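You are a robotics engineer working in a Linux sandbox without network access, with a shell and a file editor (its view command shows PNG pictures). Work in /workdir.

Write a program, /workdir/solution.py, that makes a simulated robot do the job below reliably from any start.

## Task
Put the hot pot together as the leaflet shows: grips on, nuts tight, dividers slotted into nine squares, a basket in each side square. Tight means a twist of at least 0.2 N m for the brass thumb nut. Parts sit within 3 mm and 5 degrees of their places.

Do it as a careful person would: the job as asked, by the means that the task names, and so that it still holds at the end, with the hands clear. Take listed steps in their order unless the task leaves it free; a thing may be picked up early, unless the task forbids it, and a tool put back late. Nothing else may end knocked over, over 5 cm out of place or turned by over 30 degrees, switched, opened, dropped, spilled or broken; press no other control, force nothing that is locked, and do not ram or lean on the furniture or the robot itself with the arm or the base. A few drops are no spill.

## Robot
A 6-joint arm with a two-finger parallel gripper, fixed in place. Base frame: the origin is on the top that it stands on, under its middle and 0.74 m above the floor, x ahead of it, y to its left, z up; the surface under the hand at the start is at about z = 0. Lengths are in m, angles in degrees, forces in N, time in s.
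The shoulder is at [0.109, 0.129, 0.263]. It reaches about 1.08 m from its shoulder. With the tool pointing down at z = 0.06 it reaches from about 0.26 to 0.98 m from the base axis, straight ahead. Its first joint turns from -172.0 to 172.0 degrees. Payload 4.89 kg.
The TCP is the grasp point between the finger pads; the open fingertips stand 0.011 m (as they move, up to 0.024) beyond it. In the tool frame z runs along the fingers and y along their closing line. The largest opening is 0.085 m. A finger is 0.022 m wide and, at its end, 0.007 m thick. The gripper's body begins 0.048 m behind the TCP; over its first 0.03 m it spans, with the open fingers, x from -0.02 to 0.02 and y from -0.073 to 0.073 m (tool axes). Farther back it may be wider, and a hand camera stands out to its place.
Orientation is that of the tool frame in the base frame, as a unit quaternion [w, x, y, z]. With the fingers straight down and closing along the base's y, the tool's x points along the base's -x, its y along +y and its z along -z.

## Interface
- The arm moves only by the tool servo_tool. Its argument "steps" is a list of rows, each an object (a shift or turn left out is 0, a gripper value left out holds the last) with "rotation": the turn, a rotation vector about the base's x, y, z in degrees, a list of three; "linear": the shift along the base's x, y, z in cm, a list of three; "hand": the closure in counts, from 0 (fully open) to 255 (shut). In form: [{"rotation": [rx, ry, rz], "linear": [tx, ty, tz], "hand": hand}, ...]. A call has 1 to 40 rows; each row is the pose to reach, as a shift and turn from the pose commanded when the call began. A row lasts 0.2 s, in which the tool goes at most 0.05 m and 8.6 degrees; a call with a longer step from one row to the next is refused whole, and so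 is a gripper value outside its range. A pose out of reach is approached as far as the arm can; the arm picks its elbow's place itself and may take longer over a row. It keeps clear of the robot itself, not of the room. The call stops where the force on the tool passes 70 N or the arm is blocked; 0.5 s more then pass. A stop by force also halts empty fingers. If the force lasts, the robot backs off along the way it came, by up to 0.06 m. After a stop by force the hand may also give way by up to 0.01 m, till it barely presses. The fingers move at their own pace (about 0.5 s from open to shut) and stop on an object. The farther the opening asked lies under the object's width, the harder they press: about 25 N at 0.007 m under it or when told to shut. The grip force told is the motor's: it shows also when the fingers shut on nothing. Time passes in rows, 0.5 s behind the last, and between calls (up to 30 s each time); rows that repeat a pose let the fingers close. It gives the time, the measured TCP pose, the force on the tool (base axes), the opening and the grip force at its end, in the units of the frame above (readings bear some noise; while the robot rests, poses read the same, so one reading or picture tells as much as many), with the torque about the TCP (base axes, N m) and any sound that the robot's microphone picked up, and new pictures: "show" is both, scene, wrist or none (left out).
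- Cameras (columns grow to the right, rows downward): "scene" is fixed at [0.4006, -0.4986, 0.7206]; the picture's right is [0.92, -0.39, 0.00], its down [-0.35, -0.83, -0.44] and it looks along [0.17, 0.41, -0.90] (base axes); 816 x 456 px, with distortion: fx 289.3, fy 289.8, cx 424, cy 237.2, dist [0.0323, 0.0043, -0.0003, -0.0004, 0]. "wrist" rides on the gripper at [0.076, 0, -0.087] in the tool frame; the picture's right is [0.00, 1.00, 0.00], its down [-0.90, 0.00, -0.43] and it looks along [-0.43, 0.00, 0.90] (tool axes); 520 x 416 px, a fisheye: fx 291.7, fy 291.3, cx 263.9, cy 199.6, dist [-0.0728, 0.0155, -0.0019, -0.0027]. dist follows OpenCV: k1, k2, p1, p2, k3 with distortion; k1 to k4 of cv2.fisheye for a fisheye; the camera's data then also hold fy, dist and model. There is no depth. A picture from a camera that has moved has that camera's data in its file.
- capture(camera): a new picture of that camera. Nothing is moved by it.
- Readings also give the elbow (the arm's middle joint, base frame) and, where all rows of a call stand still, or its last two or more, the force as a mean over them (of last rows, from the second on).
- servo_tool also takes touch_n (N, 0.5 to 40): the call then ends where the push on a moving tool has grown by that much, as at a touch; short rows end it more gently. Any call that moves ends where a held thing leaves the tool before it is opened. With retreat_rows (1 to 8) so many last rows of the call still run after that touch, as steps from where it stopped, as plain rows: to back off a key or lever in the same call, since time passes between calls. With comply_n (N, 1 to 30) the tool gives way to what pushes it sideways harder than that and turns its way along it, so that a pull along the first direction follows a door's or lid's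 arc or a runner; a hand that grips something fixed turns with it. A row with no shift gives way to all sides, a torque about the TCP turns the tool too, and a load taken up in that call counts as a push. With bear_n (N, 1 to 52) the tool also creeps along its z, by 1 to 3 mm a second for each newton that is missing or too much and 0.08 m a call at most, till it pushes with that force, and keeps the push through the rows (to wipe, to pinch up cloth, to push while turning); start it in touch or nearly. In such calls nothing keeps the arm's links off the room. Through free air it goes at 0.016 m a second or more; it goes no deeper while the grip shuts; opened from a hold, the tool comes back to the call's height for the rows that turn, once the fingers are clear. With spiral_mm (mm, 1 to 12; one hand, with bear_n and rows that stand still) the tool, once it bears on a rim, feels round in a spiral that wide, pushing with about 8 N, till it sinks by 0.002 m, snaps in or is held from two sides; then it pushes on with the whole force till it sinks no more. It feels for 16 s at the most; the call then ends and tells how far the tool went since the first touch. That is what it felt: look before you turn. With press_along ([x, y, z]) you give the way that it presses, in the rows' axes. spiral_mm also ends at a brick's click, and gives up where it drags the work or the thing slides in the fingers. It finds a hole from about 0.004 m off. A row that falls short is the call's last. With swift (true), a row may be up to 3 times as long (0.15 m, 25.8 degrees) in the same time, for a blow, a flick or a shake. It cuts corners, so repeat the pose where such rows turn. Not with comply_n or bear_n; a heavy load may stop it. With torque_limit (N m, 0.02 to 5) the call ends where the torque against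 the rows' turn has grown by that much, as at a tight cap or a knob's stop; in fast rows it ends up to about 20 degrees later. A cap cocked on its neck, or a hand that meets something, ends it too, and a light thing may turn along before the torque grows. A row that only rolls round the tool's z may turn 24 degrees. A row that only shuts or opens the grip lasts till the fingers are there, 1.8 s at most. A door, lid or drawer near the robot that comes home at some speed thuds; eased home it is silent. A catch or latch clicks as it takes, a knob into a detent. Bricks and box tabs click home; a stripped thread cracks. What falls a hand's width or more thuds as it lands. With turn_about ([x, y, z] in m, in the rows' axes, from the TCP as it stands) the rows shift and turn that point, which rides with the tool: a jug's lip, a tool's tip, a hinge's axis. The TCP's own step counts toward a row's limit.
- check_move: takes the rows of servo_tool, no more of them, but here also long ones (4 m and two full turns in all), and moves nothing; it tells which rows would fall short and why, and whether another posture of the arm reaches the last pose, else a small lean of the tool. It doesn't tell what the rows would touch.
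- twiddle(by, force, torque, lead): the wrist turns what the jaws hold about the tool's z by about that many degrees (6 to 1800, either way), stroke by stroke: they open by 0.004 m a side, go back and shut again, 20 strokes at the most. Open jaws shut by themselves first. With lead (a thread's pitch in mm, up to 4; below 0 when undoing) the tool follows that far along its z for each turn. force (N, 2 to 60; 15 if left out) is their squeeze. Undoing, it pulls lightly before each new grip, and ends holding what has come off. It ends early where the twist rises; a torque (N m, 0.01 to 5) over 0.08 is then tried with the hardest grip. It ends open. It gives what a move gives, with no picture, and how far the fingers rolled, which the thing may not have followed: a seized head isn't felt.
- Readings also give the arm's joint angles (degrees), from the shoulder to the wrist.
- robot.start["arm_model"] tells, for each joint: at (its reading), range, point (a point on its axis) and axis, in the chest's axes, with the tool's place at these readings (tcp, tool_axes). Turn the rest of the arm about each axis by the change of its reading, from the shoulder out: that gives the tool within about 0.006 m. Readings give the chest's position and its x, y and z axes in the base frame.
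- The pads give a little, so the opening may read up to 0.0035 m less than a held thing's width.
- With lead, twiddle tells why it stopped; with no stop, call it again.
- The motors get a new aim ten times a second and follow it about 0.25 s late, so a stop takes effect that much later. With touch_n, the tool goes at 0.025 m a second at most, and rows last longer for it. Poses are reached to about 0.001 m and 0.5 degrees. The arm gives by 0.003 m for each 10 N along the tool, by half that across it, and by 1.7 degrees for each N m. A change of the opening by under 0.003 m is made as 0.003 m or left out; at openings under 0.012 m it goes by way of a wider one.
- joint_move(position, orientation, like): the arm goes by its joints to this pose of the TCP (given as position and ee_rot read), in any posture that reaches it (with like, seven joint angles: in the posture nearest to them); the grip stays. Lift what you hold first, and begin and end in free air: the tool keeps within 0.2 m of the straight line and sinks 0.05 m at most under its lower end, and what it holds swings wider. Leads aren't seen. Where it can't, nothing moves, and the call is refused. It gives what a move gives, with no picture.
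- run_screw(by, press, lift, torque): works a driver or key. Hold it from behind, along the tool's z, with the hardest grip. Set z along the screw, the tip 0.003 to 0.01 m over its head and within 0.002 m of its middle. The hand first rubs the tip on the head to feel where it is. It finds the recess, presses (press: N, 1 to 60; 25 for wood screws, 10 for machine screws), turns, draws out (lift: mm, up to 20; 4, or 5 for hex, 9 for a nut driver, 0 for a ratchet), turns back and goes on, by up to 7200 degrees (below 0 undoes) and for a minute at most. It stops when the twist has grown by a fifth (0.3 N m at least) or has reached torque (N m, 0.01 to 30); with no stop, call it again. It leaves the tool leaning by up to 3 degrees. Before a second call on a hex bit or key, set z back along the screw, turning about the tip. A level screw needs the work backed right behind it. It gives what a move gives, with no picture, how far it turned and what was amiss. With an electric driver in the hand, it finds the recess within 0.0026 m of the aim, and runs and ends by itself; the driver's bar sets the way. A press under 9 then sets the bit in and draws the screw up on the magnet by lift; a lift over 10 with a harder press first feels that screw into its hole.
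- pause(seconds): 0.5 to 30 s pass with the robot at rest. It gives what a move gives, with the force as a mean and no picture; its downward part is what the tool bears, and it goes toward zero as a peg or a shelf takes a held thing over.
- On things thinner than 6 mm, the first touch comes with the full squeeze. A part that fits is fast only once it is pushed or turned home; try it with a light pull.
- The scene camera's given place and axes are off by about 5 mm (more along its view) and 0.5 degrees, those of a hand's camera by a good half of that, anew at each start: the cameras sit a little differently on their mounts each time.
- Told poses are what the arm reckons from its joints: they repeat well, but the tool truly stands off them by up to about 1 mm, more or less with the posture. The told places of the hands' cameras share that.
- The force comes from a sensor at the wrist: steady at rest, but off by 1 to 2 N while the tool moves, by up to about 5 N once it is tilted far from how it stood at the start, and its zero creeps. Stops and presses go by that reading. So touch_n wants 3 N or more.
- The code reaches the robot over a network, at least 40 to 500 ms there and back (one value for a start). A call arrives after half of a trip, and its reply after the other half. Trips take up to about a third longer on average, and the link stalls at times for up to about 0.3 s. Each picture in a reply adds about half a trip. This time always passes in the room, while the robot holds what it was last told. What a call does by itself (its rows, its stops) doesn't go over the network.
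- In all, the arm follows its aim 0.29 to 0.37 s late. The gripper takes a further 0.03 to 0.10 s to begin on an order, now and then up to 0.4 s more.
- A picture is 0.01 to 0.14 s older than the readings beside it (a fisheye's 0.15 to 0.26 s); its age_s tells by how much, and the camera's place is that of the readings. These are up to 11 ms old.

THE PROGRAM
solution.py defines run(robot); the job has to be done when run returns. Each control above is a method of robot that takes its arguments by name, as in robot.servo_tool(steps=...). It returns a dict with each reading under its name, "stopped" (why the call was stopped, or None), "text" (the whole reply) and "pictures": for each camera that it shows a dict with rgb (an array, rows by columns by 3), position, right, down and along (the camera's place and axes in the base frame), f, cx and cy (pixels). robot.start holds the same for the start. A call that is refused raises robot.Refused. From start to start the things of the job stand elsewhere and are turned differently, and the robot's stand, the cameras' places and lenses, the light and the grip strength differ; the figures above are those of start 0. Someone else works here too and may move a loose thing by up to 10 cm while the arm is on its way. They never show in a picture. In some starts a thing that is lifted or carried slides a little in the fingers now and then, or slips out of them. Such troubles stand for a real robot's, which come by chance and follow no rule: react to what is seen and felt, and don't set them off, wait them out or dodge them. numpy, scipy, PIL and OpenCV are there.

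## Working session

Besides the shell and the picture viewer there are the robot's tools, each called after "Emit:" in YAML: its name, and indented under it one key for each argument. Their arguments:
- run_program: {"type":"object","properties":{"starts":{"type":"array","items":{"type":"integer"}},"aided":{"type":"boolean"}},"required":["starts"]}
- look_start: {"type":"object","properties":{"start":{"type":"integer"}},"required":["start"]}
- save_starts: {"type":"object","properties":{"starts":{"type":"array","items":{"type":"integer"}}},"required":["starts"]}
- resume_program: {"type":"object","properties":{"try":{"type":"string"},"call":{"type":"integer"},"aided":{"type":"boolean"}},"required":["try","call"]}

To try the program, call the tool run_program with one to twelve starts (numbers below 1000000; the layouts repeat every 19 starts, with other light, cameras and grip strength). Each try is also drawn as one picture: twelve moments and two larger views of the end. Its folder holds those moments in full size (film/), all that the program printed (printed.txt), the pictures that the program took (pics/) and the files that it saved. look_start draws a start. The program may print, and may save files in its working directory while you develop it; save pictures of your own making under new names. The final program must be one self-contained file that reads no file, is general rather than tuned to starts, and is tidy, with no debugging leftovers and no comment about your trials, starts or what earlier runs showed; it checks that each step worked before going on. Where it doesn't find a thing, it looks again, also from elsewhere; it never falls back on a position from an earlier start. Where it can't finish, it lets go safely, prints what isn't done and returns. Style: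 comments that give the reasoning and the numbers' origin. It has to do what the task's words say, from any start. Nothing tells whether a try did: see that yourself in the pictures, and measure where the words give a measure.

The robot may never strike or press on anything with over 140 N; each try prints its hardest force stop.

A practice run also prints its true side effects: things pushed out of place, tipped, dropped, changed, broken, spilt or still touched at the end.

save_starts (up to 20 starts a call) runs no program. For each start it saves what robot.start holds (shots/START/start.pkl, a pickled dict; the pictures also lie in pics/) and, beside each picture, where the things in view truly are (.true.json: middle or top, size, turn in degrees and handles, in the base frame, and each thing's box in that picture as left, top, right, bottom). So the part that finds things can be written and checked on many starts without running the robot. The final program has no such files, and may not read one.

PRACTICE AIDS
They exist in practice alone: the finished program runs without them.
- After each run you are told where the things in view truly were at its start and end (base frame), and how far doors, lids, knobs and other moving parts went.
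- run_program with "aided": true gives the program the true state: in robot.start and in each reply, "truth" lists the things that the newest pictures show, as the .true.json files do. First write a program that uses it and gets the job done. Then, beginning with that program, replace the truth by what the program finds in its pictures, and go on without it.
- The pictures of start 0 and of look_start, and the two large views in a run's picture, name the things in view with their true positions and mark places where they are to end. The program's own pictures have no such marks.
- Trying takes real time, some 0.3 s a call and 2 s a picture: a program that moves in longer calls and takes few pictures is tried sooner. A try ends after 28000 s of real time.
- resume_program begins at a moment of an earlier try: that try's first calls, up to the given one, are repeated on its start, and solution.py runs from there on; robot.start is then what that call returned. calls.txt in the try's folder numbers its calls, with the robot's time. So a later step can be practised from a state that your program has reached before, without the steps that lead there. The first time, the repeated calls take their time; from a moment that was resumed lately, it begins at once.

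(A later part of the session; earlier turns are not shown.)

```bash
cd /workdir/dev; wc -l src/*.py; cat build.sh; cat src/85_recover.py
```

```text
   100 src/00_head.py
    95 src/05_parts.py
   101 src/10_camera.py
   147 src/20_world.py
   197 src/30_arm.py
   156 src/40_find.py
   186 src/50_measure.py
   237 src/55_fallen.py
   185 src/60_cell.py
   310 src/70_take.py
   188 src/80_put.py
   499 src/85_recover.py
   109 src/90_job.py
    68 src/dbg.py
    22 src/t1.py
    11 src/t2.py
    12 src/t3.py
    44 src/t4.py
    14 src/t5.py
    16 src/t6.py
    44 src/t7.py
     8 src/t_state.py
  2749 total
#!/bin/bash
# build.sh [final | test-file]
cd /workdir
if [ "$1" = final ]; then cat dev/src/[0-9][0-9]_*.py | grep -v '#DBG' > solution.py
elif [ -n "$1" ]; then cat dev/src/[0-9][0-9]_*.py dev/src/$1 dev/src/dbg.py > solution.py
else cat dev/src/[0-9][0-9]_*.py dev/src/dbg.py > solution.py; fi
python3 -m py_compile solution.py && wc -l solution.py
# ---------------------------------------------------------------------------------- recovering

MOST_LEAN = 63.0                               # of the tool, beyond which the wrist comes too low
X, Y = np.eye(3)[:2]
ROUND = heading(np.arange(0.0, 180.0, 15.0))

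# Where a part that lies any way up can be pinched: (point, closing line, width, cost). Holds far
# from the middle cost more, since the part may pivot in them.
HOLDS = {"grip": [([x, 0.0, MIDDLES["grip"]], axis, width, 80.0 * abs(x)) for x in (0.0, 0.028, -0.028)
                  for axis, width in ((Y, 2 * GRIP_HALF[1]), (UP, GRIP_HEIGHT))]
         + [(MIDDLES["grip"] * UP, X, 2 * GRIP_HALF[0], 4.0)],
         "nut": [(MIDDLES["nut"] * UP, axis, 2 * NUT_RADIUS, 0.0) for axis in ROUND]
         + [(NUT_HEIGHT / 2 * UP, UP, NUT_HEIGHT, 3.0)],
         "basket": [(MIDDLES["basket"] * UP, axis, 2 * KNOB_RADIUS, 0.0) for axis in ROUND]
         + [(BASKET_RIM / 2 * UP, axis, 2 * BASKET_RADIUS, 6.0) for axis in ROUND],
         "divider": [([x, 0.0, z], axis, width, 50.0 * abs(x)) for x in (0.0, 0.05, -0.05, 0.07, -0.07, 0.09, -0.09)
                     for z, axis, width in ((DIVIDER_HEIGHT - 0.006, Y, 0.002), (0.006, Y, 0.002),
                                            (DIVIDER_HEIGHT / 2, UP, DIVIDER_HEIGHT))]}

Pinch = collections.namedtuple("Pinch", "cost pose width opening held")


def turned(axis, angle):
    return Rotation.from_rotvec(np.radians(angle) * np.asarray(axis)).as_matrix()


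def lean_of(axes):
    return np.degrees(np.arccos(np.clip(-axes[..., 2, 2], -1.0, 1.0)))


def pinches(part):
    """Ways to pinch a part from above or at a slant, deep between the pads or at their very tips.
    The pads may take a divider's faces askew, as it turns into line with them when lifted."""
    found = []
    for point, axis, width, cost in HOLDS[part.kind]:
        across = Y if abs(axis[0]) > 0.99 else unit(np.cross(axis, np.cross(X, axis)))
        skews = (0, 15, -15, 30, -30) if width < 0.003 else (0,)
        sides = (0.0,) if part.kind == "divider" else (0.0, 0.007, -0.007)
        for sign, turn, skew in itertools.product((1, -1), range(0, 360, 15), skews):
            opening = min(0.085, width + (0.010 if width == DIVIDER_HEIGHT else 0.015) + 0.0002 * abs(skew))
            own = turned(axis, turn) @ np.column_stack([across, sign * axis, np.cross(across, sign * axis)])
            axes = part.axes @ turned(X, skew) @ own
            if lean_of(axes) > MOST_LEAN:
                continue
            for side, past in itertools.product(sides, (0.008, 0.005, 0.002)):
                on_pad = np.array([side, 0.0, finger_reach(width) - past])
                effort = cost + (lean_of(axes) / 35) ** 2 + abs(skew) / 15 + 150 * abs(side) + 400 * (0.008 - past)
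                found.append(Pinch(effort, pose_of(part.point(point) - axes @ on_pad, axes), width, opening,
                                   Thing(part.kind, on_pad - point @ own, own.T)))
    return found


def corner_at(point, opening, yaw, pitch=0.0, roll=0.0):
    """The pose that has the lowest part of the fingertips (22 mm by 7 mm each) at a point."""
    pose = make_pose(point, yaw, pitch, roll)
    axes = tool_axes(pose)
    return shifted(pose, -axes @ [*(-np.sign(axes[2, :2].round(3)) * [0.011, opening / 2 + 0.007]), finger_reach(opening)])


def edge_pinches(divider):
    """A divider that lies flat stands only 2 mm proud. The pads' square ends ride up on so low an
    edge, but their corners bite; and as it may pivot on those, they have to take it at its middle.
    These poses have the corners level with its face."""
    found = []
    for x, turn, pitch in itertools.product((0.0, 0.008, -0.008), (0.0, 180.0), (-12, 12, -20, -30)):
        point = divider.point([x, 0.0, MIDDLES["divider"]]) + 0.001 * UP
        pose = corner_at(point, DIVIDER_HEIGHT, bearing(divider.axes[:, 0]) + turn, pitch)
        found.append(Pinch(50.0 * abs(x) + abs(pitch + 12) / 100, pose, DIVIDER_HEIGHT, DIVIDER_HEIGHT + 0.008,
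                           in_tool(divider, raised(pose, -0.002))))
    return found


def taps(part):
    """An opening, and poses just over a part from which fingertips set so can press on it. Two that
    stand apart keep a divider from turning."""
    yaw = bearing(part.axes[:, 0])
    if part.kind == "divider":
        return 0.03, [corner_at(part.point([x, 0.0, MIDDLES["divider"]]) + 0.005 * UP, 0.03, yaw + turn)
                      for x in (0.0, 0.025, -0.025, 0.05, -0.05, 0.07, -0.07) for turn in (90, -90, 0, 180)]
    top = part.skin[part.skin[:, 2] > part.skin[:, 2].max() - 0.003].mean(0)
    leans = ((0, 0), (-20, 0), (20, 0), (0, 20), (0, -20), (-40, 0), (0, 40), (0, -40))
    return 0.0, [corner_at(top + 0.006 * UP, 0.0, yaw + turn, *lean) for lean in leans for turn in range(0, 360, 20)]


def backed(poses, by):
    """Poses drawn back along their own fingers."""
    return shifted(poses, -by * tool_axes(poses)[..., 2])


def gap_to(points, balls):
    return (np.linalg.norm(points[:, None] - balls[:, :3], axis=-1) - balls[:, 3]).min()


class Rescuer(Fitter):
    """Finds a part that has fallen or lies awkwardly, and stands it up on a free spot. Each time
    that it has let go of the part it looks at it anew, so it does not matter how the part settles."""
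    misses = 0                     # tries at the part since the hand last had hold of it

    def look_around(self, target, away, tilts, yaw):
        """Pictures of a point from four sides, each at the first tilt that has it in plain sight.
        For sides that the arm can't get to, those between them stand in, and last the view from above."""
        views, blocks = [], self.details()
        for side, choice in [*itertools.product(yaw + np.array([0, 90, 180, 270, 315, 225, 135, 45]), [tilts]), (yaw, [0])]:
            eyes = [target + away * turned(heading(side + 90.0), -tilt) @ UP for tilt in choice]
            clear = [tilt for tilt, eye in zip(choice, eyes) if in_sight(target[None], eye, blocks)]
            with contextlib.suppress(NoWay):
                views.append(self.look_at(target, away, side + TURNS[:3 if any(choice) else None], clear or [min(choice)]))
            if len(views) == 4:
                break
        return views

    def seen_near(self, views, kind, spot, reach):
        """Parts of a kind near a spot that are not where one is known to be, the plainest first."""
        if len(views) < 2:
            return []
        if kind == "divider":
            shunned = STAND + [b for thing in self.room for b in blocks_of(thing)]
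            fits = [fit_plate(views, spot, reach, self.racked + self.fitted(kind), self.details(), shunned)]
        else:
            known = [part for part in self.parts if part.kind == kind] + self.fitted(kind)
            views = [view.without([part.point(BODIES[kind]) for part in known]) for view in views]
            fits = [fit_body(views, kind, point, self.details())
                    for point in crossings(views, kind, spot, reach, self.details())[:3]]
        note('near', [(part, share) for part, share in fits])  #DBG
        return [part for part, share in sorted(fits, key=lambda pair: -pair[1]) if share > 0.4]

    def measure_stray(self, views=()):
        """Looks at the stray from close by and at a slant; tells whether it is there."""
        kind, middle = self.stray.kind, self.stray.middle
        yaw = bearing(self.stray.axes[:, 0])
        yaw += 90.0 * round(wrap(self.arm.pose[3] - yaw) / 90.0)
        close = self.look_around(middle, 0.2 if kind in ("grip", "nut") else 0.26, (40, 25, 10, 55), yaw)
        found = self.seen_near(close if len(close) > 2 else [*close, *views], kind, middle, 0.07)
        self.stray = found[0] if found else None
        return bool(found)

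    def locate(self, kind, spot):
        """Looks for a stray part where it was last seen, then round a spot, then all over the table."""
        if self.stray and self.measure_stray():
            return
        for centre in [spot, *self.table_pieces()]:
            inward = min(1.0, 0.85 / apart(centre, SHOULDER))
            target = (SHOULDER + inward * (centre - SHOULDER)) * [1, 1, 0] + 0.08 * UP
            views = self.look_around(target, 0.29, (25, 10), self.arm.pose[3])
            for self.stray in self.seen_near(views, kind, target, 0.3):
                if self.measure_stray(views):
                    break
            if views:
                self.update_parts(views, target, 0.2)
            if self.stray:
                return
        raise Trouble(f"the {kind} is nowhere to be seen")

    def table_round(self, centre, half, radius):
        """A coarse plan of the table, and for each cell the table's share within `radius` of it."""
        plan = Plan(self.overview, centre, half + radius, 0.0, 0.02)
        return plan, plan.mean_over(plan.share("table"), ring(0.0, radius), radius, 0.0)

    def free_spots(self, room):
        """Places well on the table that have this much room round them. The arm gets round a spot
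        most easily at about 0.6 m from its first joint, and not too far right, where the pole is."""
        plan, table = self.table_round(self.pot.place, 0.4, room + 0.05)
        gaps, out = distance(plan.points, self.blocks(but=[self.stray]) + STAND), plan.points - SHOULDER
        awkward = (np.maximum(0.0, np.abs(np.linalg.norm(out[..., :2], axis=-1) - 0.6) - 0.1)
                   + 0.2 * ramp(bearing(out), -55.0, -100.0) + 0.1 * np.linalg.norm(plan.points - self.arm.point, axis=-1))
        worth = 1.0 + np.minimum(gaps, room + 0.06) - awkward
        return [place for _, place, _ in plan.peaks(lambda _: worth, [0.0], 0.0, 0.07, (table > 0.75) & (gaps > room))[:10]]

    def can_pinch(self, poses, opening, width, blocks):
        """For poses at which the jaws shut or open, the least gap on the hand's way there."""
        gaps = np.minimum(*[clearance(poses, hand_balls(jaws), blocks) for jaws in (opening, width)])
        for way in (backed(poses, 0.015), *(raised(backed(poses, 0.03), lift) for lift in (0.0, 0.025, 0.05, 0.1))):
            free = gaps > 0
            if free.any():
                gaps[free] = np.minimum(gaps[free], clearance(way[free], hand_balls(opening), blocks))
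        return gaps

    def lies_flat(self, part):
        floor = POT_FLOOR if apart(part.middle, self.pot.place) < RIM_RADIUS else 0.0
        return part.kind == "divider" and part.skin[:, 2].max() < floor + 0.005

    def laid_flat(self, divider):
        floor = POT_FLOOR if apart(divider.middle, self.pot.place) < RIM_RADIUS else 0.0
        x, y = heading(bearing(divider.axes[:, 0])), np.sign(divider.axes[2, 1]) * UP
        return centred("divider", np.array([*divider.middle[:2], floor + 0.001]), np.column_stack([x, y, np.cross(x, y)]))

    def free_pinches(self, part):
        """The pinches with which the hand gets to a part, the best first."""
        floor = block(part.place, 0.0, 0.0, 0.0, -0.001, 5.0)
        blocks = [b for b in self.details() if distance(part.middle, [b]) < 0.35]
        options = edge_pinches(part) if self.lies_flat(part) else pinches(part)
        jaws, found = operator.attrgetter("width", "opening"), []
        for (width, opening), group in itertools.groupby(sorted(options, key=jaws), jaws):
            body = hand_balls(width)[hand_balls(width)[:, 2] < -0.03]
            group = [pinch for pinch in group if gap_to(pinch.held.skin, body) > 0.002]
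            poses = np.array([pinch.pose for pinch in group]).reshape(-1, 6)
            gaps = self.can_pinch(poses, opening, width, blocks)
            over_floor = clearance(poses, hand_balls(width), [floor])
            found += [pinch._replace(cost=pinch.cost + 500.0 * max(0.0, 0.006 - gap))
                      for pinch, gap, over in zip(group, gaps, over_floor) if gap > 0.0005 and over > 0]
        return sorted(found, key=lambda pinch: pinch.cost)

    def table_pose(self, held, width, up, slack, spots):
        """The best pose for letting go of a part on the table, with `up` (in the tool's axes)
        within `slack` of upright; or None. A nut or basket that is laid on its side has to leave
        room for the hand to lean in from its top."""
        lean = math.degrees(math.acos(np.clip(-up[2], -1.0, 1.0)))
        opening, blocks = min(0.085, width + 0.012), self.blocks(but=[self.stray])
        for eased in np.linspace(0.0, min(slack, lean), 4):
            if lean - eased > MOST_LEAN:
                continue
            upward = turned(unit(np.cross(UP, up) + 1e-9), eased) @ up
            balls, skin = hand_balls(opening), held.skin
            height = max(-(skin @ upward).min(), (balls[:, 3] - balls[:, :3] @ upward).max() - 0.002)
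            if height + (skin @ upward).min() > 0.005:
                continue           # the hand would meet the table first, and the part would fall
            leans = np.degrees([math.asin(-upward[0]), math.atan2(-upward[1], -upward[2])])
            for spot in spots:
                poses = np.array([make_pose(height * UP, yaw, *leans) for yaw in np.arange(0.0, 360.0, 20.0)])
                poses[:, :2] = (spot - tool_axes(poses) @ skin.mean(0))[:, :2]
                gaps = np.minimum(self.can_pinch(poses, opening, width, blocks), posture(poses)[0] / 2)
                if held.kind in ROUND_KINDS and abs(up @ held.axes[:, 2]) < 0.5:
                    tops = bearing(tool_axes(poses) @ held.axes[:, 2])
                    next_poses = np.array([make_pose(spot + 0.03 * UP, yaw, -45.0) for yaw in tops])
                    gaps = np.minimum(gaps, clearance(next_poses, balls, blocks))
                if gaps.max() > 0.003:
                    return poses[np.argmax(np.minimum(gaps, 0.015) - 0.002 * self.turning(poses) - (gaps <= 0.003))]
        return None

    def rim_places(self):
        """Where a divider can lie across the pot's rim, its top edge standing 17 mm out over it,
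        so that the hand can take it by its faces and stand it up."""
        places = []
        for turn, side in itertools.product((90, -90, 100, -100, 80, -80), (1, -1)):
            out = heading(self.pot.yaw + turn)
            axes = np.column_stack([side * np.cross(UP, out), side * UP, out])
            divider = Thing("divider", self.pot.place + 0.075 * out + (RIM_TOP + 0.001) * UP, axes)
            if side < 0 and places and np.allclose(places[-1].place, divider.place):
                places.append(divider)
            elif side > 0 and any(pinch.held.axes[2, 2] < -0.7 for pinch in self.free_pinches(divider)):
                places.append(divider)
        return places

    def plan_move(self, part, skip):
        """A pinch and a pose at which to let go that bring a part nearer to standing upright: at
        once if that can be done; else by way of its side (a nut) or of the pot's rim (a divider);
        else just out into the open; or None. The `skip` best pinches have failed before."""
        spots = self.free_spots(0.12 if part.kind == "divider" else 0.06)
        options = self.free_pinches(part)

        def on_table(up, slack):
            return lambda pinch: self.table_pose(pinch.held, pinch.width, up(pinch.held.axes), slack, spots)

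        def on_rim(pinch):
            poses = np.array([tool_pose(pinch.held, place) for place in rim]).reshape(-1, 6)
            poses = poses[lean_of(tool_axes(poses)) < MOST_LEAN]
            free = self.can_pinch(poses, pinch.opening, pinch.width, self.details()) > 0.0005
            return poses[free][0] if free.any() and pinch.width > 0.003 else None

        def nearer(axis):
            return -axis * np.sign(axis[2] + 1e-9)

        def gets_there(pinch, goal):
            over, carrying = raised(backed(pinch.pose, 0.03), 0.1), np.vstack([hand_balls(pinch.width), load_balls(pinch.held)])
            return (self.way(self.arm.pose, over, hand_balls(pinch.opening)) is not None
                    and self.way(raised(pinch.pose, 0.09), raised(goal, 0.075), carrying) is not None)

        if part.kind == "divider":
            stages = [on_table(lambda axes: axes[:, 2], 0.0), on_rim, on_table(lambda axes: nearer(axes[:, 1]), 55.0)]
        elif part.kind == "grip":
            stages = [on_table(lambda axes: nearer(axes[:, 2]), 48.0)]
        else:
            stages = [on_table(lambda axes: axes[:, 2], 15.0),
                      on_table(lambda axes: unit(axes[2, 2] * axes[:, 2] - UP + 1e-9), 12.0),
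                      on_table(lambda axes: -axes[:, 2], 15.0)]
        for stage in stages:
            rim = self.rim_places() if stage is on_rim else []
            tried, plans = set(), []
            for pinch in options:
                key = (pinch.width, *pinch.held.axes.round(2).ravel())
                goal = None if key in tried else stage(pinch)
                if goal is None:
                    continue
                tried.add(key)
                if gets_there(pinch, goal):
                    plans.append((pinch.cost + (lean_of(tool_axes(goal)) / 35) ** 2, pinch, goal))
                if len(plans) > 5 + skip:
                    break
            if plans:
                note('stage', stages.index(stage), len(options), len(plans))  #DBG
                return sorted(plans, key=lambda plan: plan[0])[skip % len(plans)][1:]
        return None

    def reach_in(self, pose):
        """Goes to just behind a pose among the pot's or the rack's pieces, coming from above."""
        near = backed(pose, 0.03)
        self.travel([raised(near, lift) for lift in (0.05, 0.075, 0.1, 0.13)])
        if self.arm.feel(near, 6.0, pace=0.005):
            raise Trouble("the hand met something on its way down")
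        self.arm.settle_on(near)

    def lift_out(self):
        """Lifts what is held, first 2 cm the way in which it comes free most easily."""
        start, blocks = self.arm.pose, self.details() + TABLE
        skin = self.load(self.held).skin

        def ease(step):
            way = np.array([step / 3, step, step + 0.02 * UP, step + 0.04 * UP, step + 0.07 * UP])
            hand = clearance(shifted(start, way), hand_balls(self.width), blocks)
            load = distance(skin + way[:, None], blocks).min(1)
            return np.minimum(hand, 0.003).sum() + np.minimum(load, 0.003).sum() + 0.1 * step[2]

        step = max([0.02 * UP, *rings((0.012, 0.016), (0.018, 0.008))[::2]], key=ease)
        note('lift', step * 1e3)  #DBG
        if self.arm.feel(shifted(start, step), 15.0) or self.arm.feel(shifted(start, step + 0.07 * UP), 15.0, pace=0.005):
            self.arm.feel(start, 8.0)
            kind, self.held = self.held.kind, None
            raise Trouble(f"the {kind} is caught on something")

    def pinch(self, pinch, flat):
        self.arm.jaws(pinch.opening)
        self.reach_in(pinch.pose)
        self.arm.feel(pinch.pose, 6.0)
        if np.linalg.norm(self.arm.point - pinch.pose[:3]) > 0.004:
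            raise Trouble("the fingers met something short of the part")
        if flat:
            # The corners find the level of what it lies on. They swing down by 2 mm as they close
            # in, and would jam there under the squeeze, so the hand first comes up by as much.
            self.arm.feel(raised(pinch.pose, -0.008), 3.0, pace=0.001)
            self.arm.servo([{"linear": [0.0, 0.0, 0.2]}] * 3)
        note('pinch', pinch.pose, pinch.width, pinch.held.place * 1e3)  #DBG
        if not self.arm.shut_on(pinch.width, over=0.008):
            raise Trouble(f"the jaws shut to {self.arm.opening * 1000:.1f} mm, which is no {pinch.held.kind}")
        self.width, self.held = pinch.width, pinch.held
        self.lift_out()
        self.stray = self.lost = None

    def room_round(self, divider):
        """The gap that the hand would keep on pinching the edges of a divider laid flat here."""
        options = edge_pinches(self.laid_flat(divider))
        poses = np.array([pinch.pose for pinch in options if pinch.cost < 0.3])
        return self.can_pinch(poses, options[0].opening, options[0].width, self.details()).max()

    def in_the_open(self, part, blocks):
        """Whether a part that lies here leaves the hand room to spare."""
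        if part.kind == "divider":
            return distance(self.laid_flat(part).skin, blocks).min() > 0.005 and self.room_round(part) > 0.02
        standing = [b for b in blocks if b[5] > part.skin[:, 2].min() + 0.003]
        column = part.middle * [1, 1, 0] + np.outer([0.01, LUG_TOP], UP)
        return distance(column, standing + STAND).min() > 0.055 and 0.35 < apart(part.middle, SHOULDER) < 0.9

    def drags(self, part):
        """Ways to slide a part into the open, the shortest first, as (opening, pose, shifts): first
        along itself, if need be, and then straight. It may graze things on the way."""
        blocks = [b for b in self.details() if distance(part.middle, [b]) < 0.45]
        opening, poses = taps(part)
        poses = np.array(poses)[self.can_pinch(np.array(poses), opening, opening, blocks) > 0.002]
        plan, table = self.table_round(part.middle, 0.18, 0.06)
        ground = (table > 0.4) | (np.linalg.norm(plan.points - self.pot.place, axis=-1) < RIM_RADIUS / 2)
        least, lengthwise = min(0.0, distance(part.skin, blocks).min()) - 0.002, heading(bearing(part.axes[:, 0]))
        for way in sorted((plan.points[ground] - part.middle) * [1, 1, 0], key=np.linalg.norm):
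            if np.linalg.norm(way) < 0.025 or not self.in_the_open(Thing(part.kind, part.place + way, part.axes), blocks):
                continue
            for corner in (way / 2, *np.outer([0.03, -0.03, 0.07, -0.07, 0.12, -0.12], lengthwise)):
                shifts = np.vstack([np.linspace(0.0, corner, 18), np.linspace(corner, way, 18)])
                if distance(part.skin + shifts[:, None], blocks).min() > least:
                    yield from ((opening, pose, shifts) for pose in poses
                                if self.can_pinch(shifted(pose, shifts), opening, opening, blocks).min() > 0.002)

    def drag(self, part):
        """Slides a part under the pads, which hold better on it than it does on the table; tells
        whether there was a way to do that."""
        for opening, pose, shifts in itertools.islice(self.drags(part), 6):
            self.arm.jaws(opening)
            with contextlib.suppress(NoWay):
                self.reach_in(pose)
                self.arm.feel(raised(pose, -0.01), 4.0)
                self.stray.place += shifts[-1]
                self.arm.servo(self.arm.rows_to(shifted(self.arm.pose, shifts)), bear_n=10.0, press_along=[0, 0, -1])
                note('dragged', shifts[17] * 1e3, shifts[-1] * 1e3, self.arm.pose, self.arm.reading['ft_force'])  #DBG
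                self.arm.straight(raised(self.arm.pose, 0.005))
                self.back_off()
                return True
        return False

    def set_down(self, goal):
        """Feels the held part down till it stands, and loosens the jaws."""
        self.travel([raised(goal, lift) for lift in (0.05, 0.075, 0.1)])
        self.arm.settle_on(raised(goal, 0.02))
        self.press_down(goal[2], 4.0)
        note('set down', self.arm.pose, (self.arm.point[2] - goal[2]) * 1e3)  #DBG
        self.stray, self.held = self.load(self.held), None
        self.lost = self.stray.middle
        self.arm.straight(raised(self.arm.pose, 0.001))
        self.arm.jaws(min(0.085, self.width + 0.012))

    def back_off(self):
        """Loosens the jaws and, from among the things, draws the hand back along its fingers and up."""
        self.held = None
        if self.arm.opening < 0.08:
            self.arm.jaws(max(0.014, self.arm.opening + 0.005))
        if self.arm.point[2] < OVER_PARTS:
            self.arm.feel(backed(self.arm.pose, 0.03), 15.0, pace=0.005)
            self.arm.straight(from_polar(above(to_polar(self.arm.pose), self.arm.point[2] + 0.08)[None])[0])

    def take_anew(self):
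        """Shifts the loose jaws along a divider that stands on the table, to hold it as usual; its
        end then shows right under the camera."""
        divider = upright("divider", self.stray.middle * [1, 1, 0], self.stray.yaw)
        turn = 0 if abs(wrap(self.arm.pose[3] - divider.yaw)) < 90 else 180
        grasp = Grasp(divider, turn, -25, 0.002, 0.014, 0.0)
        self.arm.straight(grasp.pose)
        self.close_on(grasp)
        self.stray = self.lost = None
        shift, plain = divider_shift(self.arm.look(), self.load(self.held), (near_end(divider, self.arm.axes),))
        note('anew', shift * 1e3, plain)  #DBG
        if plain > 0.3:
            self.held = self.held.moved(np.array([shift, 0, 0, 0, 0, 0]))
        self.arm.straight(raised(self.arm.pose, 0.11))

    def put_aside(self):
        """Stands the held part on a free spot, from where it can be taken anew."""
        kind = self.held.kind
        goal = self.table_pose(self.held, self.width, self.held.axes[:, 2], 0.0 if kind == "divider" else 15.0,
                               self.free_spots(0.12 if kind == "divider" else 0.06))
        if goal is None:
            raise Trouble(f"there is no free spot for the {kind}")
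        self.set_down(goal)

    def seat_under(self, part, seats):
        """The one of these seats on which a part sits properly, if any."""
        for seat in seats:
            off = min(np.linalg.norm(part.place - place.place) + 0.0005 * part.tilt
                      + (0.0 if part.kind in ROUND_KINDS else 0.001 * abs(wrap(part.yaw - place.yaw)))
                      for place in seat.on(self.pot))
            if off < 0.01 and self.sits(seat, lambda: self.look_at(part.middle, 0.2)):
                return seat
        return None

    def stands_ready(self, part, seats):
        """Whether a part stands so that it can be fetched as usual; if so, it is listed for that."""
        if part.kind == "divider":
            along, across, _ = np.abs((part.middle - self.rack.place) @ self.rack.axes)
            high = abs(part.middle[2] + DIVIDER_HEIGHT / 2 - RACK_TOP)
            return part.tilt < 7 and high < 0.003 and along < 0.03 and across < 0.07
        standing = upright(part.kind, part.place * [1, 1, 0], part.yaw)
        if part.tilt < 10 and abs(part.place[2]) < 0.003 and self.best_grasp(
                [standing], seats[0].on(self.pot), lambda _: self.blocks(but=[self.stray])):
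            self.parts.append(standing)
            return True
        return False

    def recover(self, seats):
        """Finds the lost part and, unless it is fine where it lies, moves it once. Returns the seat
        that it turns out to sit on, if any. A divider that is stood up stays in the hand."""
        kind = seats[0].kind
        self.arm.jaws(0.085)
        self.look_into_pot(self.arm.pose[3])
        self.locate(kind, self.lost)
        part, self.lost = self.stray, self.stray.middle
        if (kind == "grip" and part.tilt > 90) or (kind == "divider" and not seats[0].slots_up):
            part = part.flipped()
        note('located', part, part.tilt)  #DBG
        seat = self.seat_under(part, seats)
        if seat:
            return seat
        if self.stands_ready(part, seats):
            self.stray = self.lost = None
            return None
        flat, skip = self.lies_flat(part), self.misses
        self.misses += 1           # till a pinch holds
        if flat:
            part = self.laid_flat(part)
        if not (self.racked or self.fitted("divider")) and self.rack and apart(part.middle, self.rack.place) < 0.3:
            self.find_dividers()
        # What a divider lies against may have been moved by its fall, so the hand wants room to spare.
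        cramped = kind == "divider" and (self.room_round(part) < 0.012 if flat else part.middle[2] < 0.016 and skip % 2 == 0)
        if (cramped or (skip == 2 and not flat)) and self.drag(part):
            return None
        plan = self.plan_move(part, skip)
        if not plan:
            if self.drag(part):
                return None
            raise Trouble(f"the hand cannot get at the {kind} where it lies")
        pinch, goal = plan
        self.pinch(pinch, flat)
        self.misses = 0
        self.set_down(goal)
        self.move_on()
        return None

    def move_on(self):
        """After setting a part down: a divider that stands would fall, so the hand stays on it."""
        if self.stray.kind == "divider" and self.stray.tilt < 5:
            self.take_anew()
        else:
            self.back_off()
```

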